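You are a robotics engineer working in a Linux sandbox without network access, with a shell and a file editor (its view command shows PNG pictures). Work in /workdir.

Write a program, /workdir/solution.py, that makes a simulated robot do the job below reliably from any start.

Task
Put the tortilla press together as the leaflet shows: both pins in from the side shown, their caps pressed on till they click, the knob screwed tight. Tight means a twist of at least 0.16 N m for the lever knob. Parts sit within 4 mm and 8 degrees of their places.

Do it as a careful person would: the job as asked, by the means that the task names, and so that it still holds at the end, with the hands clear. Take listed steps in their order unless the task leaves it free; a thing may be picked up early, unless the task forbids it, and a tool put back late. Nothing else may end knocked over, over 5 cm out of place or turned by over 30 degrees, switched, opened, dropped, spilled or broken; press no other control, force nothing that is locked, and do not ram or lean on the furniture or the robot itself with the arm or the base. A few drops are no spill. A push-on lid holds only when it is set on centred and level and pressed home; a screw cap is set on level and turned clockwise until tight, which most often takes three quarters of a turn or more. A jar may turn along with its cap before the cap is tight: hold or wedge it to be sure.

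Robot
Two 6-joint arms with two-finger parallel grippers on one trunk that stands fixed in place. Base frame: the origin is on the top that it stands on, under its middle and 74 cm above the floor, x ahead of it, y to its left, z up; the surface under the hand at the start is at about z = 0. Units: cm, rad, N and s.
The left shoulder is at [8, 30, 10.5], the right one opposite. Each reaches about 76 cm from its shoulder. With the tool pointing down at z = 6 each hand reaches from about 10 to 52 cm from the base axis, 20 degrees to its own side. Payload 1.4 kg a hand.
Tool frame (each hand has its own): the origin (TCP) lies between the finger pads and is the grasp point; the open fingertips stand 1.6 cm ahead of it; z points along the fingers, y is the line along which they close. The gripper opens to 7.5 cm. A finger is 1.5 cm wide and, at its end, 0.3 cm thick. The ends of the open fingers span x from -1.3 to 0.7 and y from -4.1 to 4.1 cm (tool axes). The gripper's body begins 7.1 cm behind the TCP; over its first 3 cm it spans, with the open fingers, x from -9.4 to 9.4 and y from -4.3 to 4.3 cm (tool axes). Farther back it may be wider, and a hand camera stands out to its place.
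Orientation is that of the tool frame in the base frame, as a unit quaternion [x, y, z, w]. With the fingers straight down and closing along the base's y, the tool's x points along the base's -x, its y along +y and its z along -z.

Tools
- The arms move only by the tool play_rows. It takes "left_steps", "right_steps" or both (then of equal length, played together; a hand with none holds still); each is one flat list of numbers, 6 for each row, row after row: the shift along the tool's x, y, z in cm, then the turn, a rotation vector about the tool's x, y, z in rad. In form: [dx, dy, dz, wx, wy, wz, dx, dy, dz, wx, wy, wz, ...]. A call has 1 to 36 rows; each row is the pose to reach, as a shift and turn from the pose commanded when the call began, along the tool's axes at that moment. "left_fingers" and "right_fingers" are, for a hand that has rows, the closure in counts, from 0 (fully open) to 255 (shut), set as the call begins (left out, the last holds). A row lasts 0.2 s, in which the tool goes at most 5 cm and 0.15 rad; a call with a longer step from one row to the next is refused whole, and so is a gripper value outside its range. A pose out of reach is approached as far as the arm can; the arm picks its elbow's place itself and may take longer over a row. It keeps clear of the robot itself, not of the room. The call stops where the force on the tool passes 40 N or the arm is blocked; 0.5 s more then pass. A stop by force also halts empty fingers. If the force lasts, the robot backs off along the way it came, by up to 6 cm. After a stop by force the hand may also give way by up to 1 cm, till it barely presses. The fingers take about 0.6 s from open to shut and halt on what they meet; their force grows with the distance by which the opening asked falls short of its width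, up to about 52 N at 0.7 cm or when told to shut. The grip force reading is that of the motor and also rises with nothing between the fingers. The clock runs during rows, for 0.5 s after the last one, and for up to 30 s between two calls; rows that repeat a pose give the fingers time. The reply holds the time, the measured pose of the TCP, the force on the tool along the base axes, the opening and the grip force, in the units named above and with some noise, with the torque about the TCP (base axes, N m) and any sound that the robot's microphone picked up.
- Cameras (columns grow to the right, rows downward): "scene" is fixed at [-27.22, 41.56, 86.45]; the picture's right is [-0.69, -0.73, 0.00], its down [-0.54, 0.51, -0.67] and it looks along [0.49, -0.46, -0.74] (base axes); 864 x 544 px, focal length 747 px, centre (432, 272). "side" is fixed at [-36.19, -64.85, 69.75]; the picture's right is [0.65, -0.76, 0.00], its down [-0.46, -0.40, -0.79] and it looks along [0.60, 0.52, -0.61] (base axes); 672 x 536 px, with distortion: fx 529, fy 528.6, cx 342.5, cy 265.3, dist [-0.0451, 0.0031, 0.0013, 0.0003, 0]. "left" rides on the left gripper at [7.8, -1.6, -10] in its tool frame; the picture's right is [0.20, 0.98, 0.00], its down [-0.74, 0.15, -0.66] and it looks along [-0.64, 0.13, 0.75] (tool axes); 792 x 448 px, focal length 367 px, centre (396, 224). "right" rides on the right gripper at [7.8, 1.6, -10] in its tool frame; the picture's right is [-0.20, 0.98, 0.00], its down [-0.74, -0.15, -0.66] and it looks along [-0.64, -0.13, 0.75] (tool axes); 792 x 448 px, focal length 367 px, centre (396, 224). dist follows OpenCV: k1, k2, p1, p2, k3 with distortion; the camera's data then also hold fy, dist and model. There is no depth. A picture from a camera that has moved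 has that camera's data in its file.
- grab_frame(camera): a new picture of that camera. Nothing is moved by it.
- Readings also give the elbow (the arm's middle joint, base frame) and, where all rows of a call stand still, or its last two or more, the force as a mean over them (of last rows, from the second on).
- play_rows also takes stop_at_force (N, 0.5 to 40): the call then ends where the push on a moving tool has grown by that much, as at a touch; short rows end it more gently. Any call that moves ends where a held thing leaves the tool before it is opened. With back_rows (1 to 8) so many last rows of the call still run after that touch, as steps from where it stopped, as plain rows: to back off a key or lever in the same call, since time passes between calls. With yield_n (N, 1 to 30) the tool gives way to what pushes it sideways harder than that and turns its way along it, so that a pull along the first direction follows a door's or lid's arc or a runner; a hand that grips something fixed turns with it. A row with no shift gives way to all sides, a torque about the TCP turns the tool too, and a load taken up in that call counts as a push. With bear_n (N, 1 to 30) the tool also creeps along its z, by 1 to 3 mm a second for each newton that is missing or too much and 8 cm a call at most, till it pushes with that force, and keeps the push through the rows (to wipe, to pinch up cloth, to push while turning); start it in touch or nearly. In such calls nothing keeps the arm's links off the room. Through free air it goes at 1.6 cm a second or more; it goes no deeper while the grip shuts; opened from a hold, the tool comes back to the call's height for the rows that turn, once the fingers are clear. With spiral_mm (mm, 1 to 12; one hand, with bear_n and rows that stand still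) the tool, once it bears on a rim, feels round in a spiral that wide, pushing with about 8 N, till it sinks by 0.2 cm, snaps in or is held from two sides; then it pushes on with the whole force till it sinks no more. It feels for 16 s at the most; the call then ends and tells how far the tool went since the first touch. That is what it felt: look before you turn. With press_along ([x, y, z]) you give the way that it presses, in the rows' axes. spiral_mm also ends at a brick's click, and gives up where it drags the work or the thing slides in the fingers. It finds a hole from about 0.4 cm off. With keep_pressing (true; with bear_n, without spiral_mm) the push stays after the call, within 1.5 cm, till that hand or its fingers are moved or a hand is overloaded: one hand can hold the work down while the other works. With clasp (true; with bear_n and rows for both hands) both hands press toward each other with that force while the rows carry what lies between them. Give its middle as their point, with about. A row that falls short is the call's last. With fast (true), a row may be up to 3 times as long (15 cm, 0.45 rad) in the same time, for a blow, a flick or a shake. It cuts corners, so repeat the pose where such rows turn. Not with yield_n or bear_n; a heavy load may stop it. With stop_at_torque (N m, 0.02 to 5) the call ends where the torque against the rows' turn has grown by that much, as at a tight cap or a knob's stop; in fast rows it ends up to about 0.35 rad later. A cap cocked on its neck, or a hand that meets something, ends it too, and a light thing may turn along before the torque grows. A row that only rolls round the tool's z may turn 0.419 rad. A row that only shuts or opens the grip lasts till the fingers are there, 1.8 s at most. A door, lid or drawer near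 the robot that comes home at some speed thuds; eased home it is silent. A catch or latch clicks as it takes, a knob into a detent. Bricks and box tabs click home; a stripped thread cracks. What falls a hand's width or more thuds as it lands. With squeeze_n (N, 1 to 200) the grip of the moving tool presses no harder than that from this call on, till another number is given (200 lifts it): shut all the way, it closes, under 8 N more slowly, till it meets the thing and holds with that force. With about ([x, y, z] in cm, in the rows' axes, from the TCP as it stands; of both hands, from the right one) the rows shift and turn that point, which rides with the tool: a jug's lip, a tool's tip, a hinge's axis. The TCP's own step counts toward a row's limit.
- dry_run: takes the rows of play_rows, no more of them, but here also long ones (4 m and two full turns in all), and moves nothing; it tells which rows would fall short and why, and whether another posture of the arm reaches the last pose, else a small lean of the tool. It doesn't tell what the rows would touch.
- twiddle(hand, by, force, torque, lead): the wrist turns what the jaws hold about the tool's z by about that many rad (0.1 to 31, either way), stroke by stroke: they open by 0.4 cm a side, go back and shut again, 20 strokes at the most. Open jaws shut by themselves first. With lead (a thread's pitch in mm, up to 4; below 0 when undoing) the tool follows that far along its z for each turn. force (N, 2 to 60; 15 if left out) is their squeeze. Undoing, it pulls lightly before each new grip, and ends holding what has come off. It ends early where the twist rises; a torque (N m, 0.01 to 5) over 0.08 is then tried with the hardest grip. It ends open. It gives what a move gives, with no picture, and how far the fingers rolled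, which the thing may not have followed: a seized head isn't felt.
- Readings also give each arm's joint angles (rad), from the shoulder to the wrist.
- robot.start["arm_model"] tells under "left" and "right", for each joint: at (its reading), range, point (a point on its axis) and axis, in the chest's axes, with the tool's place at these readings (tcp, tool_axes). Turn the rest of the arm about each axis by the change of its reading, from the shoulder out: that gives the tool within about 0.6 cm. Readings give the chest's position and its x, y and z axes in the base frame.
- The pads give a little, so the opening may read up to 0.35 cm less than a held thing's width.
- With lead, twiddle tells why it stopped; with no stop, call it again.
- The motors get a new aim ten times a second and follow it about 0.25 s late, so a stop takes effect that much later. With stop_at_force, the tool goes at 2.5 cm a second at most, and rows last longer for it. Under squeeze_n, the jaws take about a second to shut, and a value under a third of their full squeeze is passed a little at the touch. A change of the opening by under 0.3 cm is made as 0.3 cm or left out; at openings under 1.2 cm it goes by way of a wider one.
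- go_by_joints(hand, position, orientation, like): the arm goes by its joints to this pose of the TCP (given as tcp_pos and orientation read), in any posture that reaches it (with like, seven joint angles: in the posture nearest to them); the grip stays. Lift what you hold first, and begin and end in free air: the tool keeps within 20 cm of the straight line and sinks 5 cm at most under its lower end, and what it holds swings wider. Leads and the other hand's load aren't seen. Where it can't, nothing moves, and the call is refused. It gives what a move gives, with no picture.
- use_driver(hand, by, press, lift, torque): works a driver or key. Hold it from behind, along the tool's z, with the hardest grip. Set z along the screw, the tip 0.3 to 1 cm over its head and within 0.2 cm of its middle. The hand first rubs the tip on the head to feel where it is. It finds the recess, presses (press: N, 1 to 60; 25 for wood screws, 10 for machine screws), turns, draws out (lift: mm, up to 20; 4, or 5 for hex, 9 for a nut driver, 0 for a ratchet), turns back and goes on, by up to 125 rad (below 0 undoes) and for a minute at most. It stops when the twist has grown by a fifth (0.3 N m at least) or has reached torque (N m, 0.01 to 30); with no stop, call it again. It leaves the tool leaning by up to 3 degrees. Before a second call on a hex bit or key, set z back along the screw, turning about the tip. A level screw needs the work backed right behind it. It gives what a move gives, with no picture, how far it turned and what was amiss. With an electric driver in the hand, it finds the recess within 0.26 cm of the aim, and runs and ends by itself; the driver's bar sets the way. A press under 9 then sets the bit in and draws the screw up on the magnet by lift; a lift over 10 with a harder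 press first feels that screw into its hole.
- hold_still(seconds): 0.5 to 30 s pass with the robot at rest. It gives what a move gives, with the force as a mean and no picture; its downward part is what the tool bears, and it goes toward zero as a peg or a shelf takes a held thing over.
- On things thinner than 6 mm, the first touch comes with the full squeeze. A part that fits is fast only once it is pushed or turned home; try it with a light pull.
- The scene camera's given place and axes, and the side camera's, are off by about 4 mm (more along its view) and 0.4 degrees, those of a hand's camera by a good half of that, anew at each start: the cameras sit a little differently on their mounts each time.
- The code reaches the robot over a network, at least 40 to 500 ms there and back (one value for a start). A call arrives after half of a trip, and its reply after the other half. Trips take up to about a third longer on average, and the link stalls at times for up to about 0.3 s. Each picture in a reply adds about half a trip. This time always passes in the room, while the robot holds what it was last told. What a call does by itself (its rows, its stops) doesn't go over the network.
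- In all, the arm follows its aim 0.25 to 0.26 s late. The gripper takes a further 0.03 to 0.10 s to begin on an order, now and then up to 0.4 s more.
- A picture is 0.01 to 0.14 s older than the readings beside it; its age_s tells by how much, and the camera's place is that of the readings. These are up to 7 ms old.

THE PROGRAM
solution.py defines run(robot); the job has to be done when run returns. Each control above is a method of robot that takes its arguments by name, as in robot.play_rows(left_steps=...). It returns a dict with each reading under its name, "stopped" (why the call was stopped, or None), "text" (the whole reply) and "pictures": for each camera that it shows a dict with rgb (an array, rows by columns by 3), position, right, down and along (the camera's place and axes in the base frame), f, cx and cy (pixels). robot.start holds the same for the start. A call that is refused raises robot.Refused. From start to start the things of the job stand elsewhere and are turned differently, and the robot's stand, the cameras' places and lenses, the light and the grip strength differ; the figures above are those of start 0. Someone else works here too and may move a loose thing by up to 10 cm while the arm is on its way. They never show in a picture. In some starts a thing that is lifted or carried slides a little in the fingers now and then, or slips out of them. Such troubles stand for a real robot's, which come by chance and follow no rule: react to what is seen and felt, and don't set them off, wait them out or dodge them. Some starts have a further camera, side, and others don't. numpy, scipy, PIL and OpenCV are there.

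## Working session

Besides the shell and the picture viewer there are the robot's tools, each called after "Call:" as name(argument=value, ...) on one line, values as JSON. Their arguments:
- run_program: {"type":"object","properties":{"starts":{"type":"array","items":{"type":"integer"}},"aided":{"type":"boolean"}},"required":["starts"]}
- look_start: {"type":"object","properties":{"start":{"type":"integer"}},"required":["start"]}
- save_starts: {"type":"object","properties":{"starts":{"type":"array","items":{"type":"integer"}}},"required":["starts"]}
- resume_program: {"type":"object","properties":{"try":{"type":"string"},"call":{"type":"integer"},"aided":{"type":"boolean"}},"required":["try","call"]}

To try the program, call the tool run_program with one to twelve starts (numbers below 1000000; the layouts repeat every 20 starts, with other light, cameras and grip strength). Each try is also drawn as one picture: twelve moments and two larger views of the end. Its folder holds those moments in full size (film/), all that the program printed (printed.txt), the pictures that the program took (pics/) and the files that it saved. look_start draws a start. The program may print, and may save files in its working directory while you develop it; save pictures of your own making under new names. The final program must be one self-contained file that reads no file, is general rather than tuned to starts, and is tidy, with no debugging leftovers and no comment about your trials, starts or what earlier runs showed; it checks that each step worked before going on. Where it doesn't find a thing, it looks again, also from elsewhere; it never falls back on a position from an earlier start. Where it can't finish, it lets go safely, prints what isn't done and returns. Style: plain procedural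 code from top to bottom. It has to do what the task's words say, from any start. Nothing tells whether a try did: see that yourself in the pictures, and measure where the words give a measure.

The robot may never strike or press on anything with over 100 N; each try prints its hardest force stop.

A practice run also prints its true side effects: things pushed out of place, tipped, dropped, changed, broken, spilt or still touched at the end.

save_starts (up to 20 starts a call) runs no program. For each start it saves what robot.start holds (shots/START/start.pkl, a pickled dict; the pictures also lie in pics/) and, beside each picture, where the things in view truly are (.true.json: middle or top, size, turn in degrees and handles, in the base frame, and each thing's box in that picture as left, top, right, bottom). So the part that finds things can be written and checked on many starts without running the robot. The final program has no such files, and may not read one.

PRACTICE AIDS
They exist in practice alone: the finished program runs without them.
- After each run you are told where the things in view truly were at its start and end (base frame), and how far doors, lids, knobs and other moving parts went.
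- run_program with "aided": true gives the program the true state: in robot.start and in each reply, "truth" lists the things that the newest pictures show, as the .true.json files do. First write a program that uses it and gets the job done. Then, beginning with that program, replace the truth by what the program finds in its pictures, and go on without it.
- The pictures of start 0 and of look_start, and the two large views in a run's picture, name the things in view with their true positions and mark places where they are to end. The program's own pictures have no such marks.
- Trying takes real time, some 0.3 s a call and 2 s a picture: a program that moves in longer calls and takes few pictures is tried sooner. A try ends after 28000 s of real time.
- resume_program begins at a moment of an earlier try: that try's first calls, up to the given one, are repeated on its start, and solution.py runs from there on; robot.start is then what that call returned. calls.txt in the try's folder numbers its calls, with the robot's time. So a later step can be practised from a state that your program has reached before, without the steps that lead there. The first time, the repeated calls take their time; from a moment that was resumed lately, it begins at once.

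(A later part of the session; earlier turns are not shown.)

View /workdir/tmp/leaf.png

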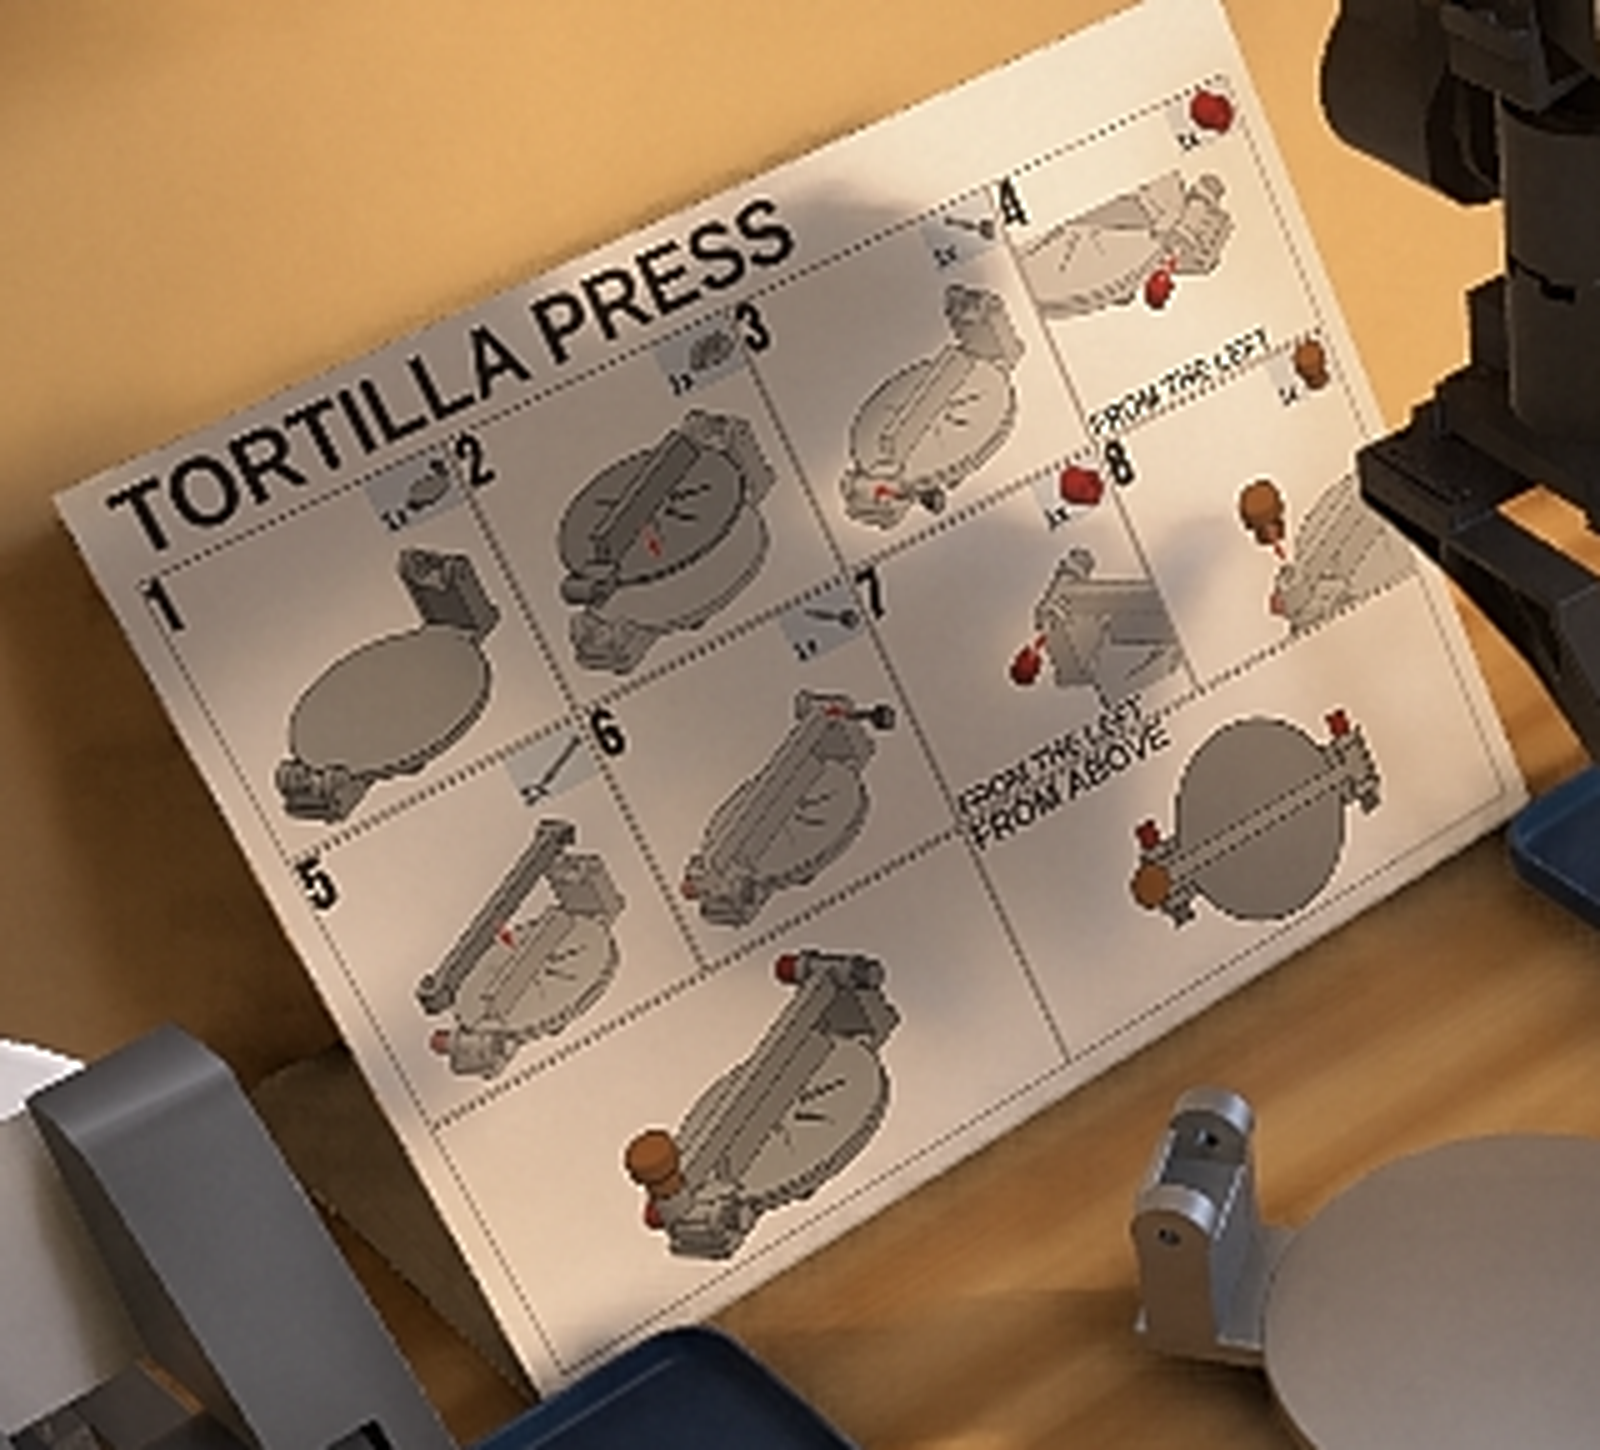

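View /workdir/tmp/sc0.png

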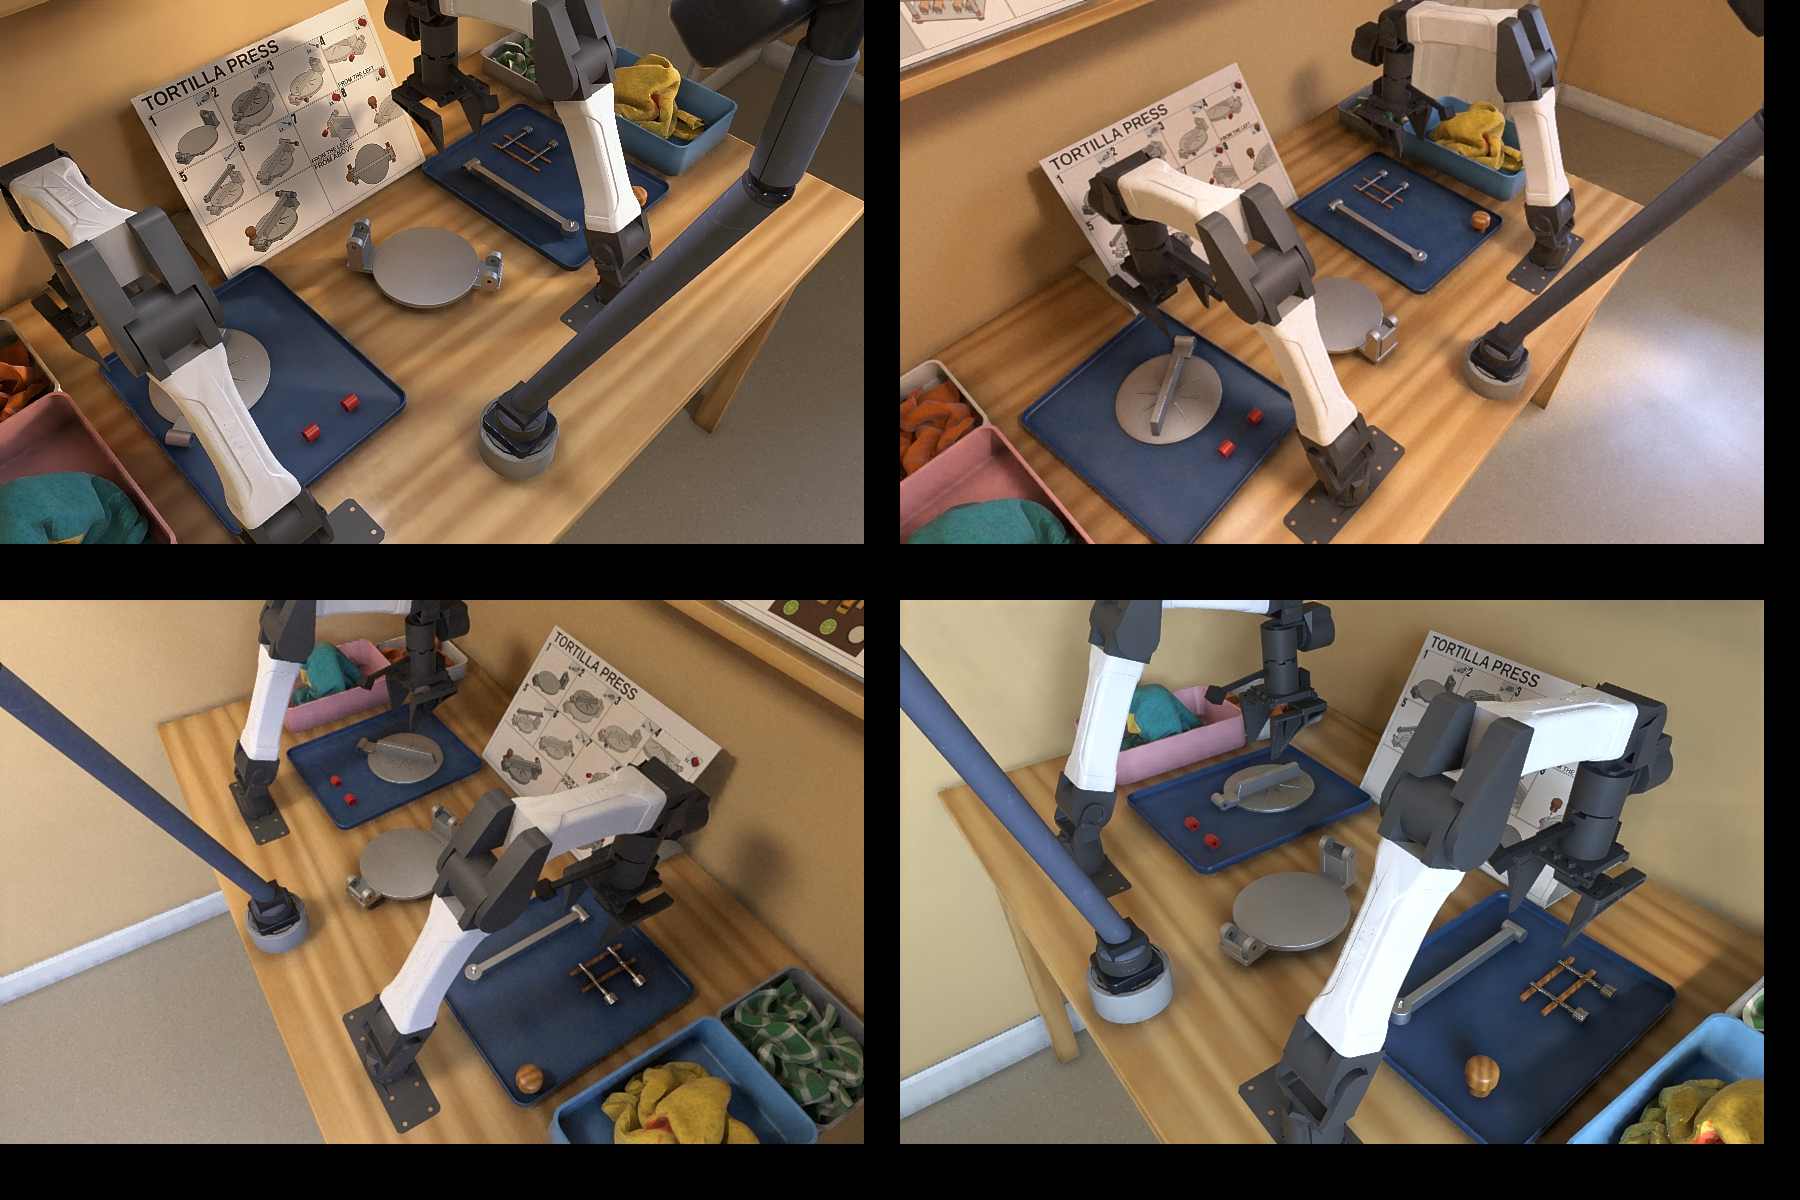

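View /workdir/tmp/sc1.png

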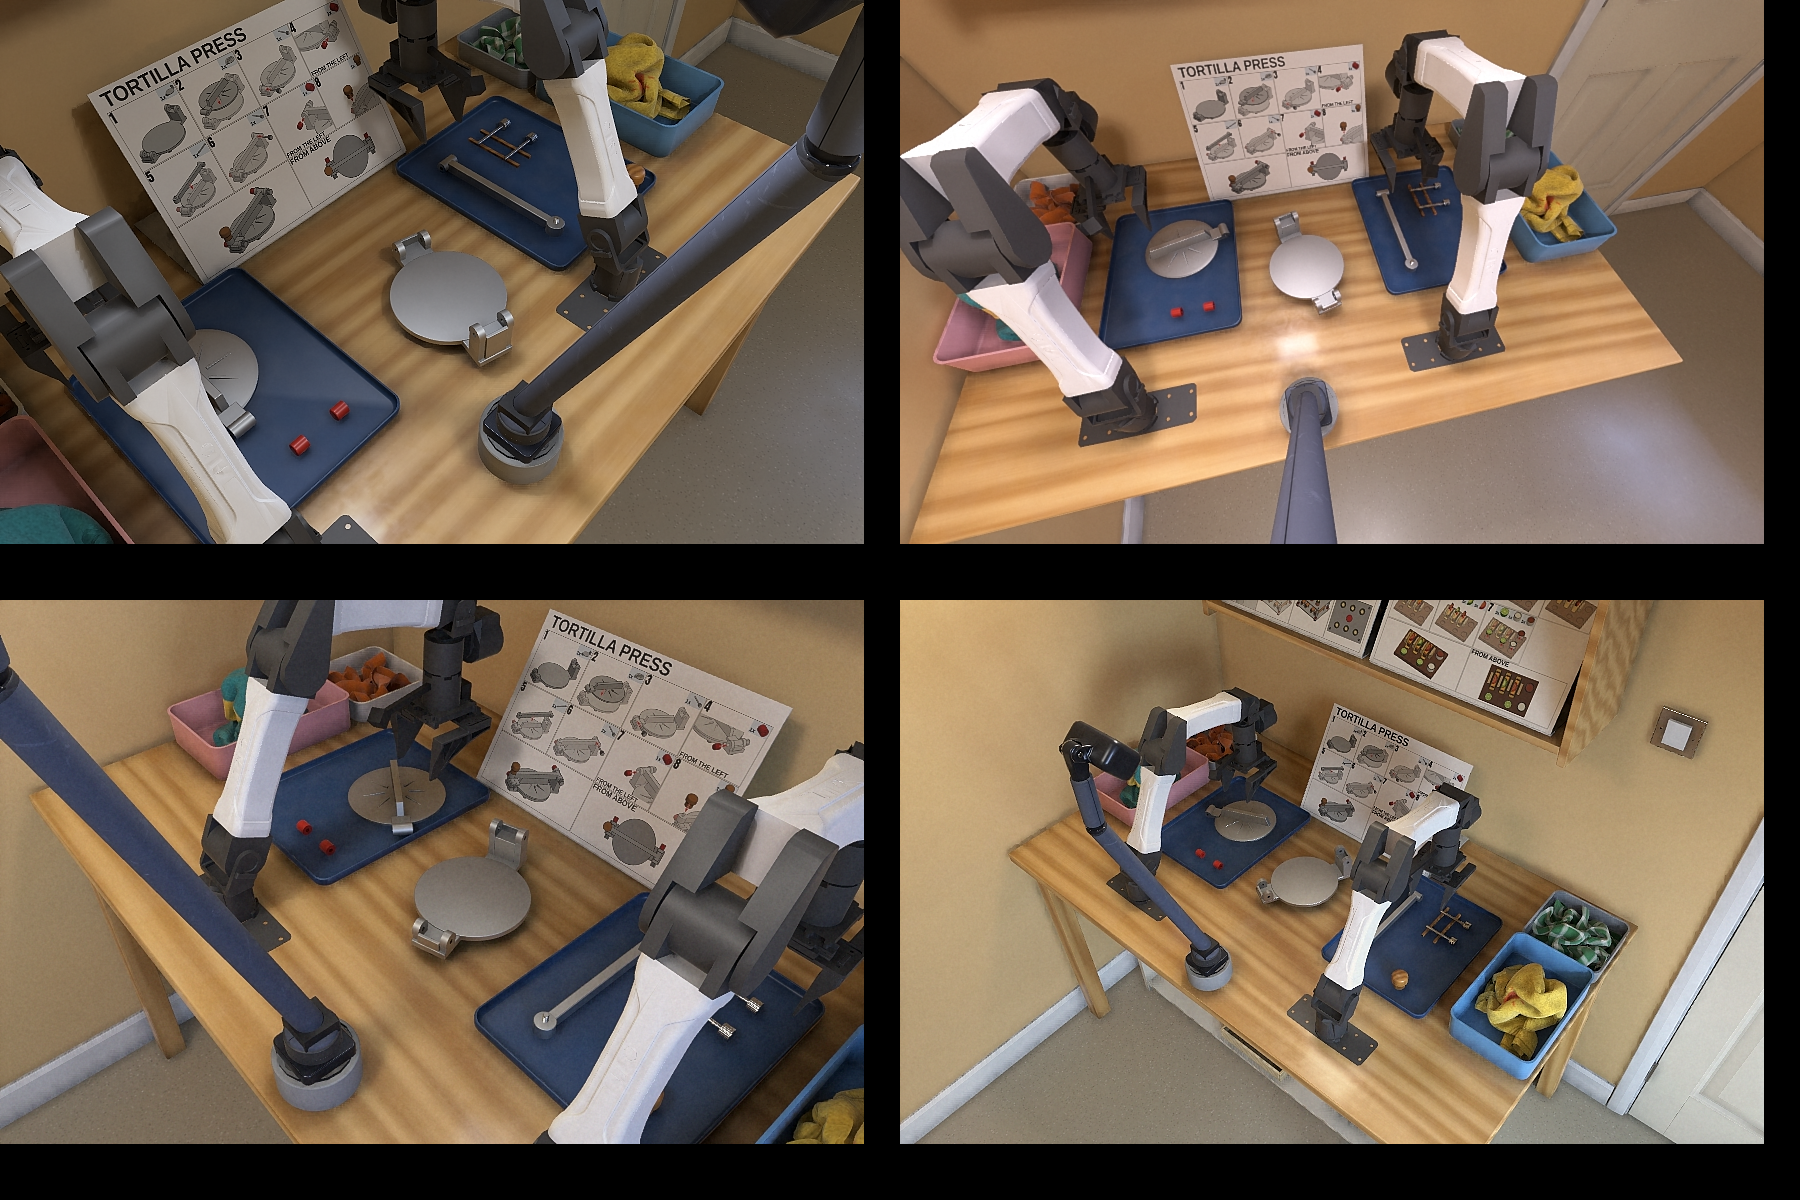

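View /workdir/tmp/sc2.png

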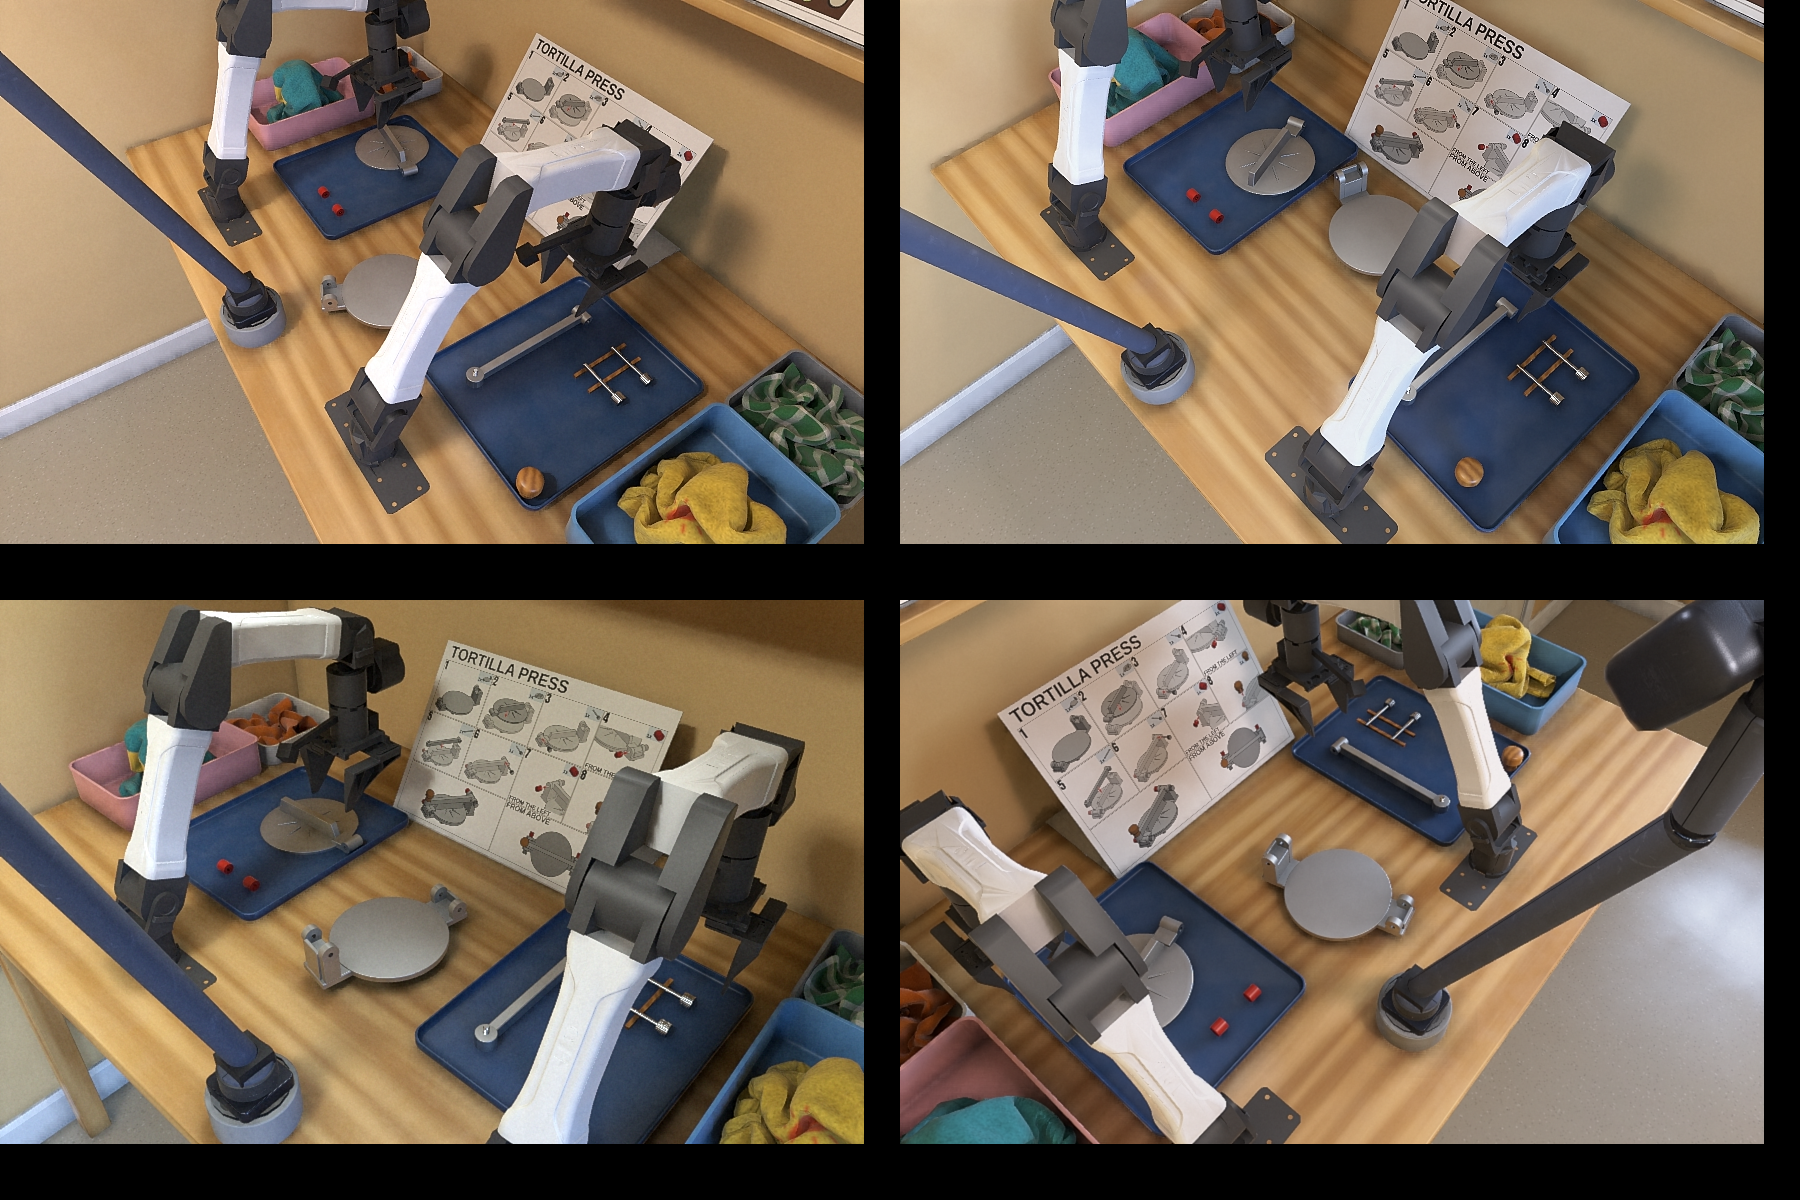

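View /workdir/tmp/sc3.png

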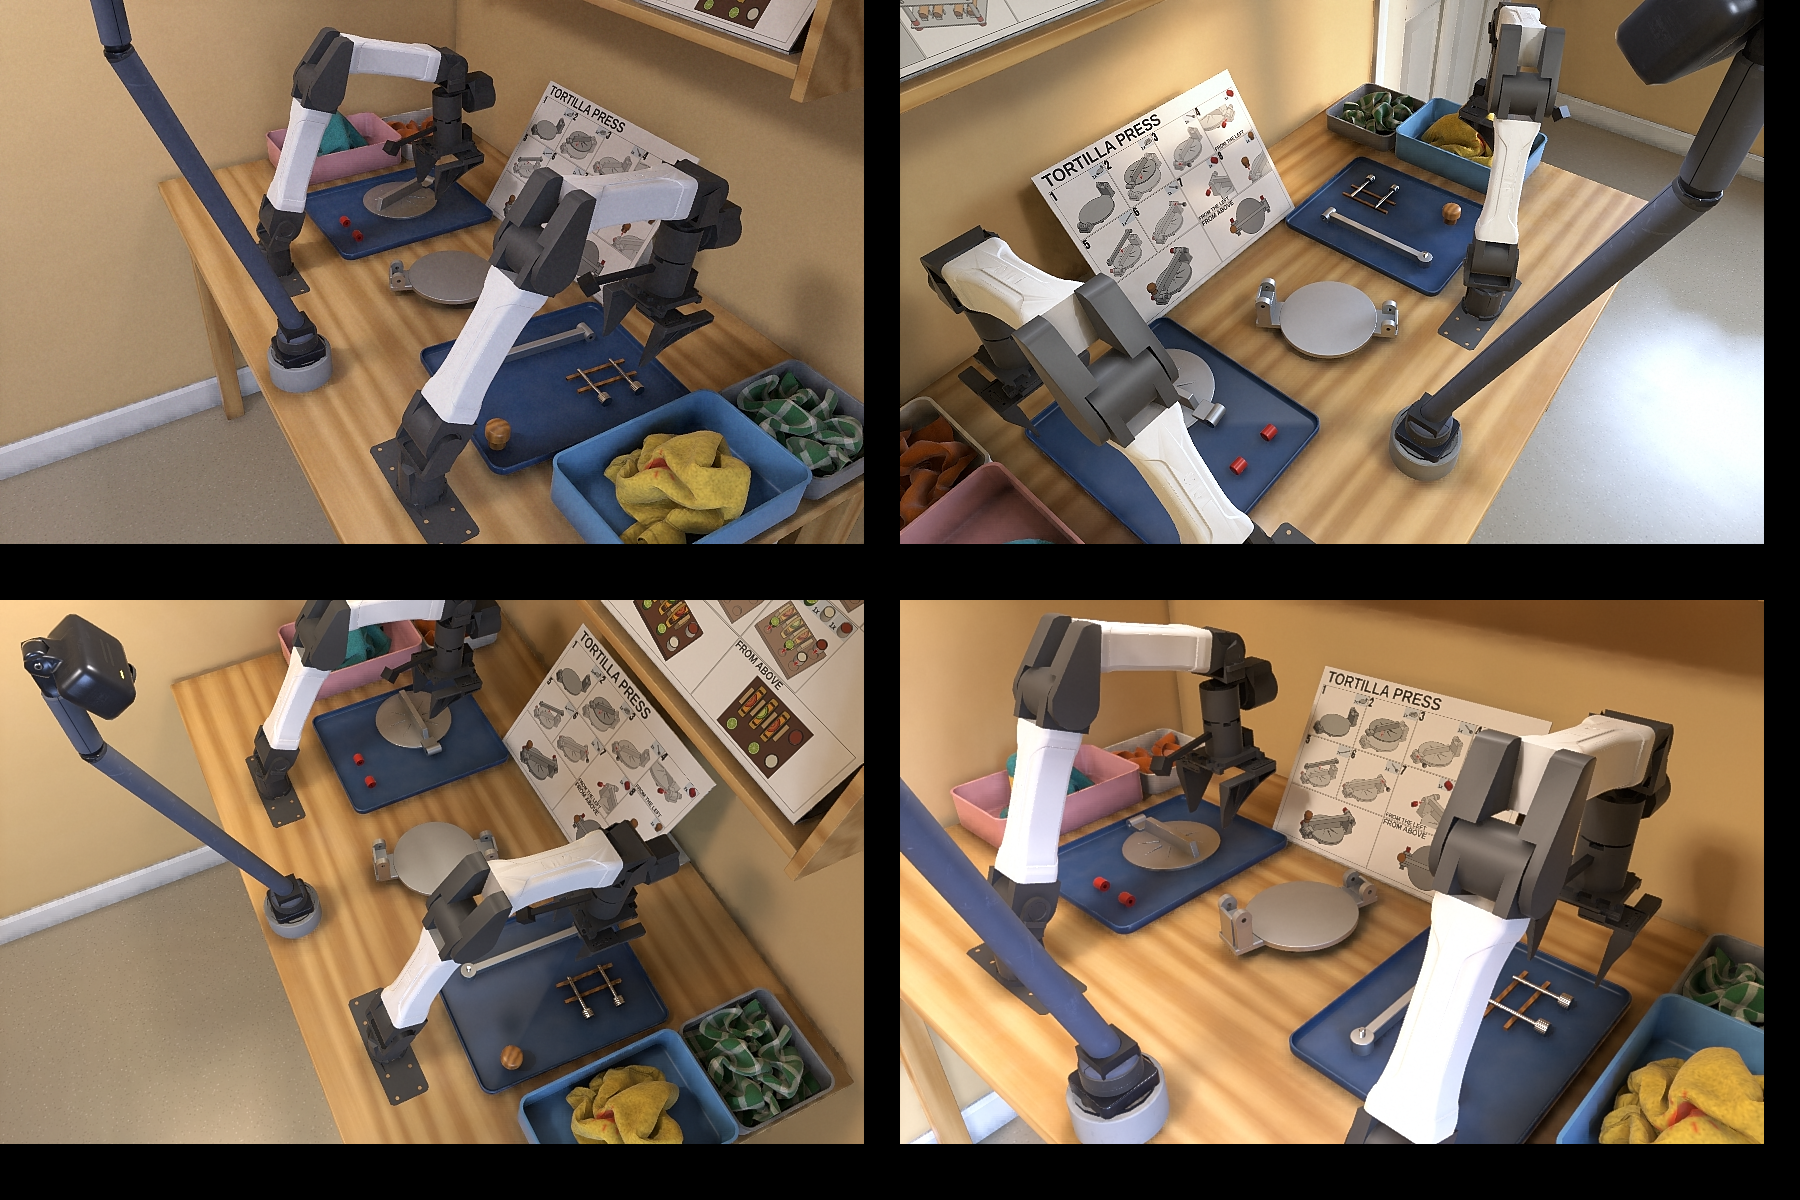

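View /workdir/tmp/sc4.png

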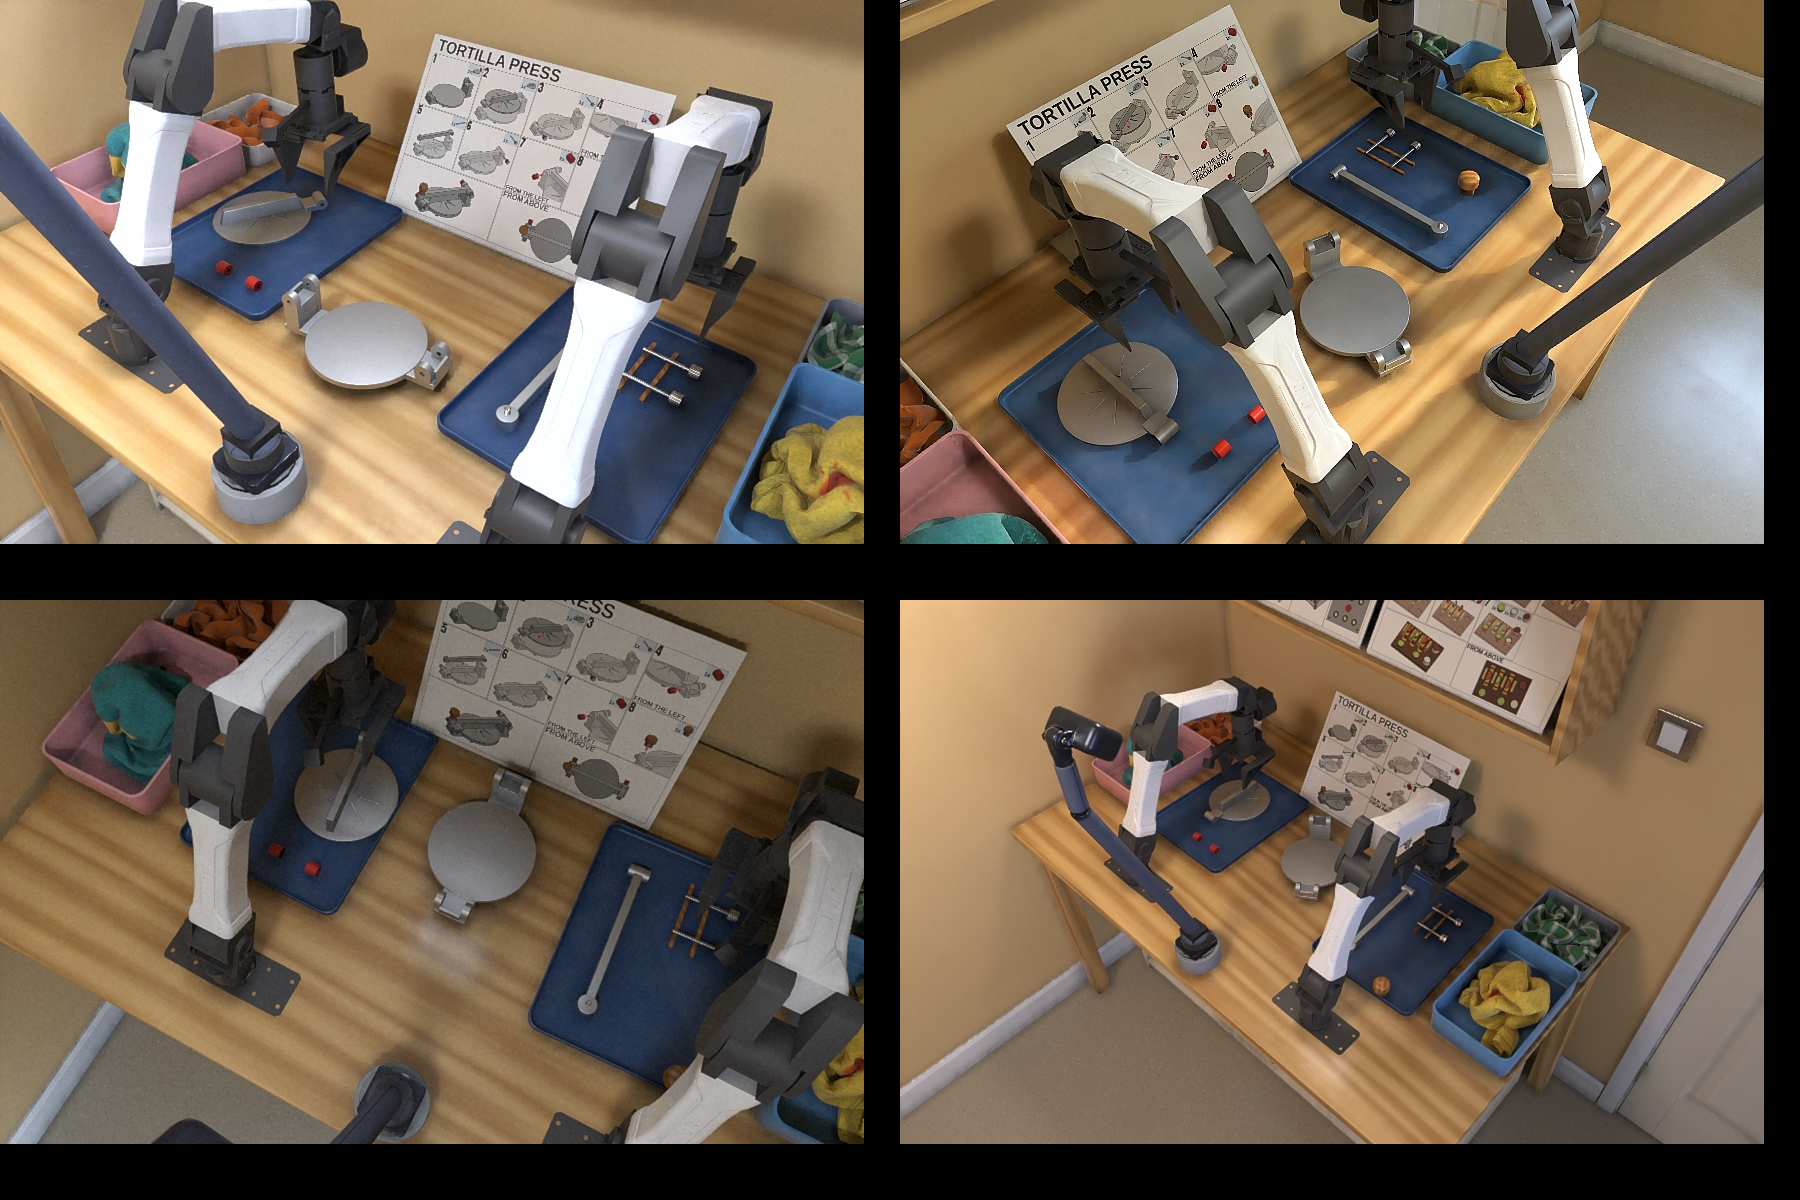

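```bash
cd /workdir && cat > solution.py <<'EOF'
import os, pickle, time
import numpy as np
from scipy.spatial.transform import Rotation as Rot

LOG = []
def pose(r, h):
    T = np.eye(4); T[:3,:3] = Rot.from_quat(r[h+'_orientation']).as_matrix(); T[:3,3] = r[h+'_tcp_pos']; return T
def down(p, yaw=0, pitch=0):
    T = np.eye(4); T[:3,:3] = Rot.from_euler('z', yaw, degrees=True).as_matrix() @ np.diag([-1.,1,-1]) @ Rot.from_euler('y', pitch, degrees=True).as_matrix(); T[:3,3] = p; return T
def rows(A, B, sp=3., wr=.13):
    D = np.linalg.inv(A) @ B
    w = Rot.from_matrix(D[:3,:3]).as_rotvec(); t = D[:3,3]
    n = int(max(1, np.ceil(np.linalg.norm(t)/sp), np.ceil(np.linalg.norm(w)/wr)))
    return [float(x) for k in list(range(1,n+1))+[n,n] for x in np.r_[t,w]*k/n]
def run(robot):
    np.set_printoptions(precision=3, suppress=True, linewidth=200)
    print(os.getcwd(), os.listdir('.'))
    cmd = {h: pose(robot.start, h) for h in ('left','right')}
    def go(h, T, f=None, pic=True):
        k = {h+'_steps': rows(cmd[h], T)}
        if f is not None: k[h+'_fingers'] = f
        t0=time.time()
        r = robot.play_rows(**k); cmd[h] = T
        M = pose(r,h)
        print(h, r['time'], 'cmd', T[:3,3], 'err', M[:3,3]-T[:3,3], np.degrees(Rot.from_matrix(M[:3,:3]@T[:3,:3].T).as_rotvec()), r['stopped'], r[h+'_contact_force'], list(r['pictures']), round(time.time()-t0,2))
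        LOG.append(('move',h,T,r))
        if pic:
            g = robot.grab_frame(camera=h); LOG.append(('pic',h,T,g))
        return r
    r = go('left', down([35,25,18]))
    print(r['text']); print(LOG[-1][3]['text']); print(LOG[-1][3].keys()); print(r.keys())
    print(robot.dry_run(left_steps=rows(cmd['left'], down([35,25,40],0,30)))['text'])
    go('right', down([35,-35,18]))
    go('right', down([35,-35,18],0,30))
    go('right', down([33,-12,20],35,20))
    go('right', down([33,-12,14],35,0))
    go('right', down([30,-12,14],80,0))
    go('right', down([30,-12,14],125,0))
    go('right', down([23,-22,7],125,0))
    go('right', down([24,-22,7],125,-25))
    go('right', down([41,-10,11],125,-25))
    go('right', down([40,-9,11],125,0))
    go('right', down([40,-9,14],125,30))
    go('right', down([36,-44,7],80,0))
    go('right', down([38,-46,7],0,0))
    go('right', down([40,-35,7],0,0), 128)
    go('right', down([30,-35,12],80,0), 200)
    go('right', down([22,-35,8],80,0), 255)
    go('right', down([18,-47,9],-40,0), 0)
    go('left', down([35,24,15],0,20))
    go('left', down([35,24,9],30,0))
    go('left', down([35,24,9],-60,0))
    go('left', down([20,15,6],-90,0))
    go('left', down([20,15,6],0,0))
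    go('left', down([30,-10,13],-55,0))
    go('left', down([20,-15,7],-55,-20))
    go('left', down([35,-3,11],-55,-20))
    go('left', down([35,5,22],-20,-30))
    for c in ('scene','side'):
        LOG.append(('pic',c,None,robot.grab_frame(camera=c)))
    pickle.dump(LOG, open('log.pkl','wb'))
EOF
```

```text
(no output)
```

Call:
run_program(starts=[0], aided=true)

```text
start 0: the program ran to its end; ended at 65 s after 57 calls; force stops 1, the hardest at 40 N; side effects: tp tray b is still touched; picture: runs/002_start0/film.png
truly, at the start (base frame, cm): press base middle [29.6, -12.1, 3.9], turned -55.0 degrees; upper press plate middle [35.4, 24.0, 2.0], turned -144.0 degrees; press lever middle [30.3, -35.0, 1.9], turned -90.0 degrees; hinge pin middle [35.3, -46.4, 1.3], turned -101.0 degrees; hinge pin middle [41.3, -46.3, 1.3], turned -101.0 degrees; lever knob middle [15.8, -47.6, 2.3], turned 31.0 degrees; pin cap middle [19.2, 18.5, 1.3], turned 171.0 degrees; pin cap middle [19.2, 12.0, 1.3], turned 171.0 degrees; blue plate tray middle [31.2, 19.5, 0.8], turned -90.0 degrees; blue lever tray middle [30.8, -42.0, 0.8], turned -90.0 degrees; teal t-shirt middle [28.9, 48.7, 4.0], its own corners (two of the hem, then the upper outer ends) [[29.1, 40.9, 0.5], [28.9, 47.4, 0.5], [38.0, 53.5, 0.5], [21.0, 42.9, 0.5]], the middle of its top edge [30.5, 56.0, 1.6], 18% lying open; pink washing basket middle [29.2, 48.0, 3.5], turned -90.0 degrees; orange napkin middle [53.6, 48.0, 2.0], its own corners [[45.4, 53.6, 0.5], [48.0, 40.0, 0.5], [59.2, 39.1, 2.7], [62.5, 56.1, 2.2]], 31% lying open; white linen basket middle [53.9, 48.0, 2.3], turned -90.0 degrees; press leaflet middle [58.8, -10.0, 13.3], turned -90.0 degrees; yellow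 t-shirt middle [29.8, -68.0, 3.9], its own corners (two of the hem, then the upper outer ends) [[29.1, -72.9, 0.6], [30.8, -68.4, 0.5], [37.9, -62.7, 0.5], [19.2, -69.7, 0.5]], the middle of its top edge [28.8, -63.8, 1.1], 18% lying open
truly, at the end (base frame, cm): press base middle [29.7, -12.1, 3.9], turned -55.0 degrees; upper press plate middle [35.4, 23.7, 2.0], turned -143.0 degrees; press lever middle [30.3, -35.0, 1.9], turned -90.0 degrees; hinge pin middle [35.3, -46.4, 1.3], turned -101.0 degrees; hinge pin middle [41.3, -46.4, 1.3], turned -101.0 degrees; lever knob middle [15.8, -47.6, 2.3], turned 31.0 degrees; pin cap middle [19.4, 18.0, 1.3], turned 172.0 degrees; pin cap middle [19.4, 11.5, 1.3], turned 172.0 degrees; blue lever tray middle [30.8, -42.0, 0.8], turned -90.0 degrees; blue plate tray middle [31.3, 19.2, 0.8], turned -89.0 degrees; blue washing basket middle [29.2, -68.0, 3.5], turned -90.0 degrees; yellow t-shirt middle [29.8, -68.0, 3.9], its own corners (two of the hem, then the upper outer ends) [[29.1, -72.9, 0.6], [30.8, -68.4, 0.5], [37.9, -62.7, 0.5], [19.2, -69.7, 0.5]], the middle of its top edge [28.8, -63.8, 1.1], 18% lying open; press leaflet middle [58.8, -10.0, 13.3], turned -90.0 degrees; grey linen basket middle [53.9, -68.0, 2.3], turned -90.0 degrees; green dish towel middle [53.8, -68.4, 2.2], its own corners [[62.5, -61.9, 0.5], [45.7, -59.2, 0.5], [45.3, -73.8, 0.5], [62.5, -76.2, 0.5]], 25% lying open
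 [ -0.005 -29.179   0.109] None [1.1, 1.8, 0.7] [] 4.81
right 13.3 cmd [ 30. -12.  14.] err [ 3.58  1.13 -3.52] [  0.094 -29.179  -0.295] None [0.6, 0.6, -0.3] [] 4.55
right 15.1 cmd [ 23. -22.   7.] err [10.21  5.32 -0.38] [  5.457 -35.936  -0.277] stopped in row 6 (right hand): the force on the tool passed its limit at 40 N (the readings are from after the stop); the commanded pose is now the measured one [-0.5, -0.8, 0.9] [] 3.9
right 16.9 cmd [ 24. -22.   7.] err [ 9.62  5.02 -0.41] [  4.66  -34.813  -0.087] None [-1.9, 1.1, -1.0] [] 3.51
right 19.7 cmd [ 41. -10.  11.] err [4.04 4.39 9.42] [  5.084 -34.925   0.16 ] None [-2.1, -1.2, -1.3] [] 4.9
right 21.6 cmd [40. -9. 11.] err [4.05 4.19 9.02] [  4.955 -34.604   0.041] None [-0.7, -1.1, -1.0] [] 3.56
right 23.7 cmd [40. -9. 14.] err [2.55 4.18 8.49] [  4.938 -34.437   0.36 ] None [0.3, -3.4, -2.1] [] 4.02
right 27.2 cmd [ 36. -44.   7.] err [7.87 4.66 4.43] [  4.585 -34.423   0.055] None [-1.9, 0.4, -0.3] [] 6.6
right 30.5 cmd [ 38. -46.   7.] err [7.68 4.86 5.62] [  4.422 -34.677   0.349] None [-1.0, 0.5, -0.6] [] 6.84
right 32.4 cmd [ 40. -35.   7.] err [6.97 4.73 7.62] [  5.122 -34.343   0.233] None [2.5, -0.6, 1.1] [] 3.73
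right 35.7 cmd [ 30. -35.  12.] err [6.2  4.59 1.19] [  4.99  -34.552  -0.034] None [0.3, -1.2, 2.2] [] 6.43
right 37.5 cmd [ 22. -35.   8.] err [ 9.81  5.18 -2.73] [  4.901 -34.628   0.13 ] None [0.7, -0.4, 0.8] [] 3.63
right 42.0 cmd [ 18. -47.   9.] err [11.22  6.02 -4.99] [  6.868 -38.191   1.051] None [0.2, 2.5, 3.1] [] 11.68
left 43.1 cmd [35. 24. 15.] err [0.73 1.5  1.53] [ -0.247 -19.542  -0.073] None [-6.7, 0.6, -3.7] [] 3.16
left 45.1 cmd [35. 24.  9.] err [2.88 1.42 1.78] [ -0.6   -19.105  -0.514] None [1.8, -1.1, 0.8] [] 6.94
left 48.9 cmd [35. 24.  9.] err [2.82 1.39 1.87] [ -0.428 -19.154   0.163] None [0.9, 0.3, 1.7] [] 11.85
left 51.2 cmd [20. 15.  6.] err [ 4.84  1.49 -2.52] [ -0.163 -20.044  -0.326] None [1.6, 0.0, 1.7] [] 7.17
left 54.9 cmd [20. 15.  6.] err [ 4.47  1.43 -2.9 ] [  0.    -19.226  -0.691] None [0.6, -1.0, 0.2] [] 13.35
left 57.6 cmd [ 30. -10.  13.] err [1.23 2.09 0.  ] [ -1.141 -19.397   1.183] None [-3.0, 7.0, -2.9] [] 9.58
left 59.7 cmd [ 20. -15.   7.] err [ 4.87  2.37 -1.3 ] [  0.045 -21.351   1.655] None [2.3, -0.4, 2.1] [] 6.6
left 62.2 cmd [35. -3. 11.] err [1.45 2.05 1.1 ] [ -0.356 -19.405   0.821] None [0.6, 0.5, -0.4] [] 8.21
left 64.4 cmd [35.  5. 22.] err [-2.19  2.19  0.54] [ -0.386 -19.49    0.493] None [0.1, -0.3, -0.9] [] 6.38
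```

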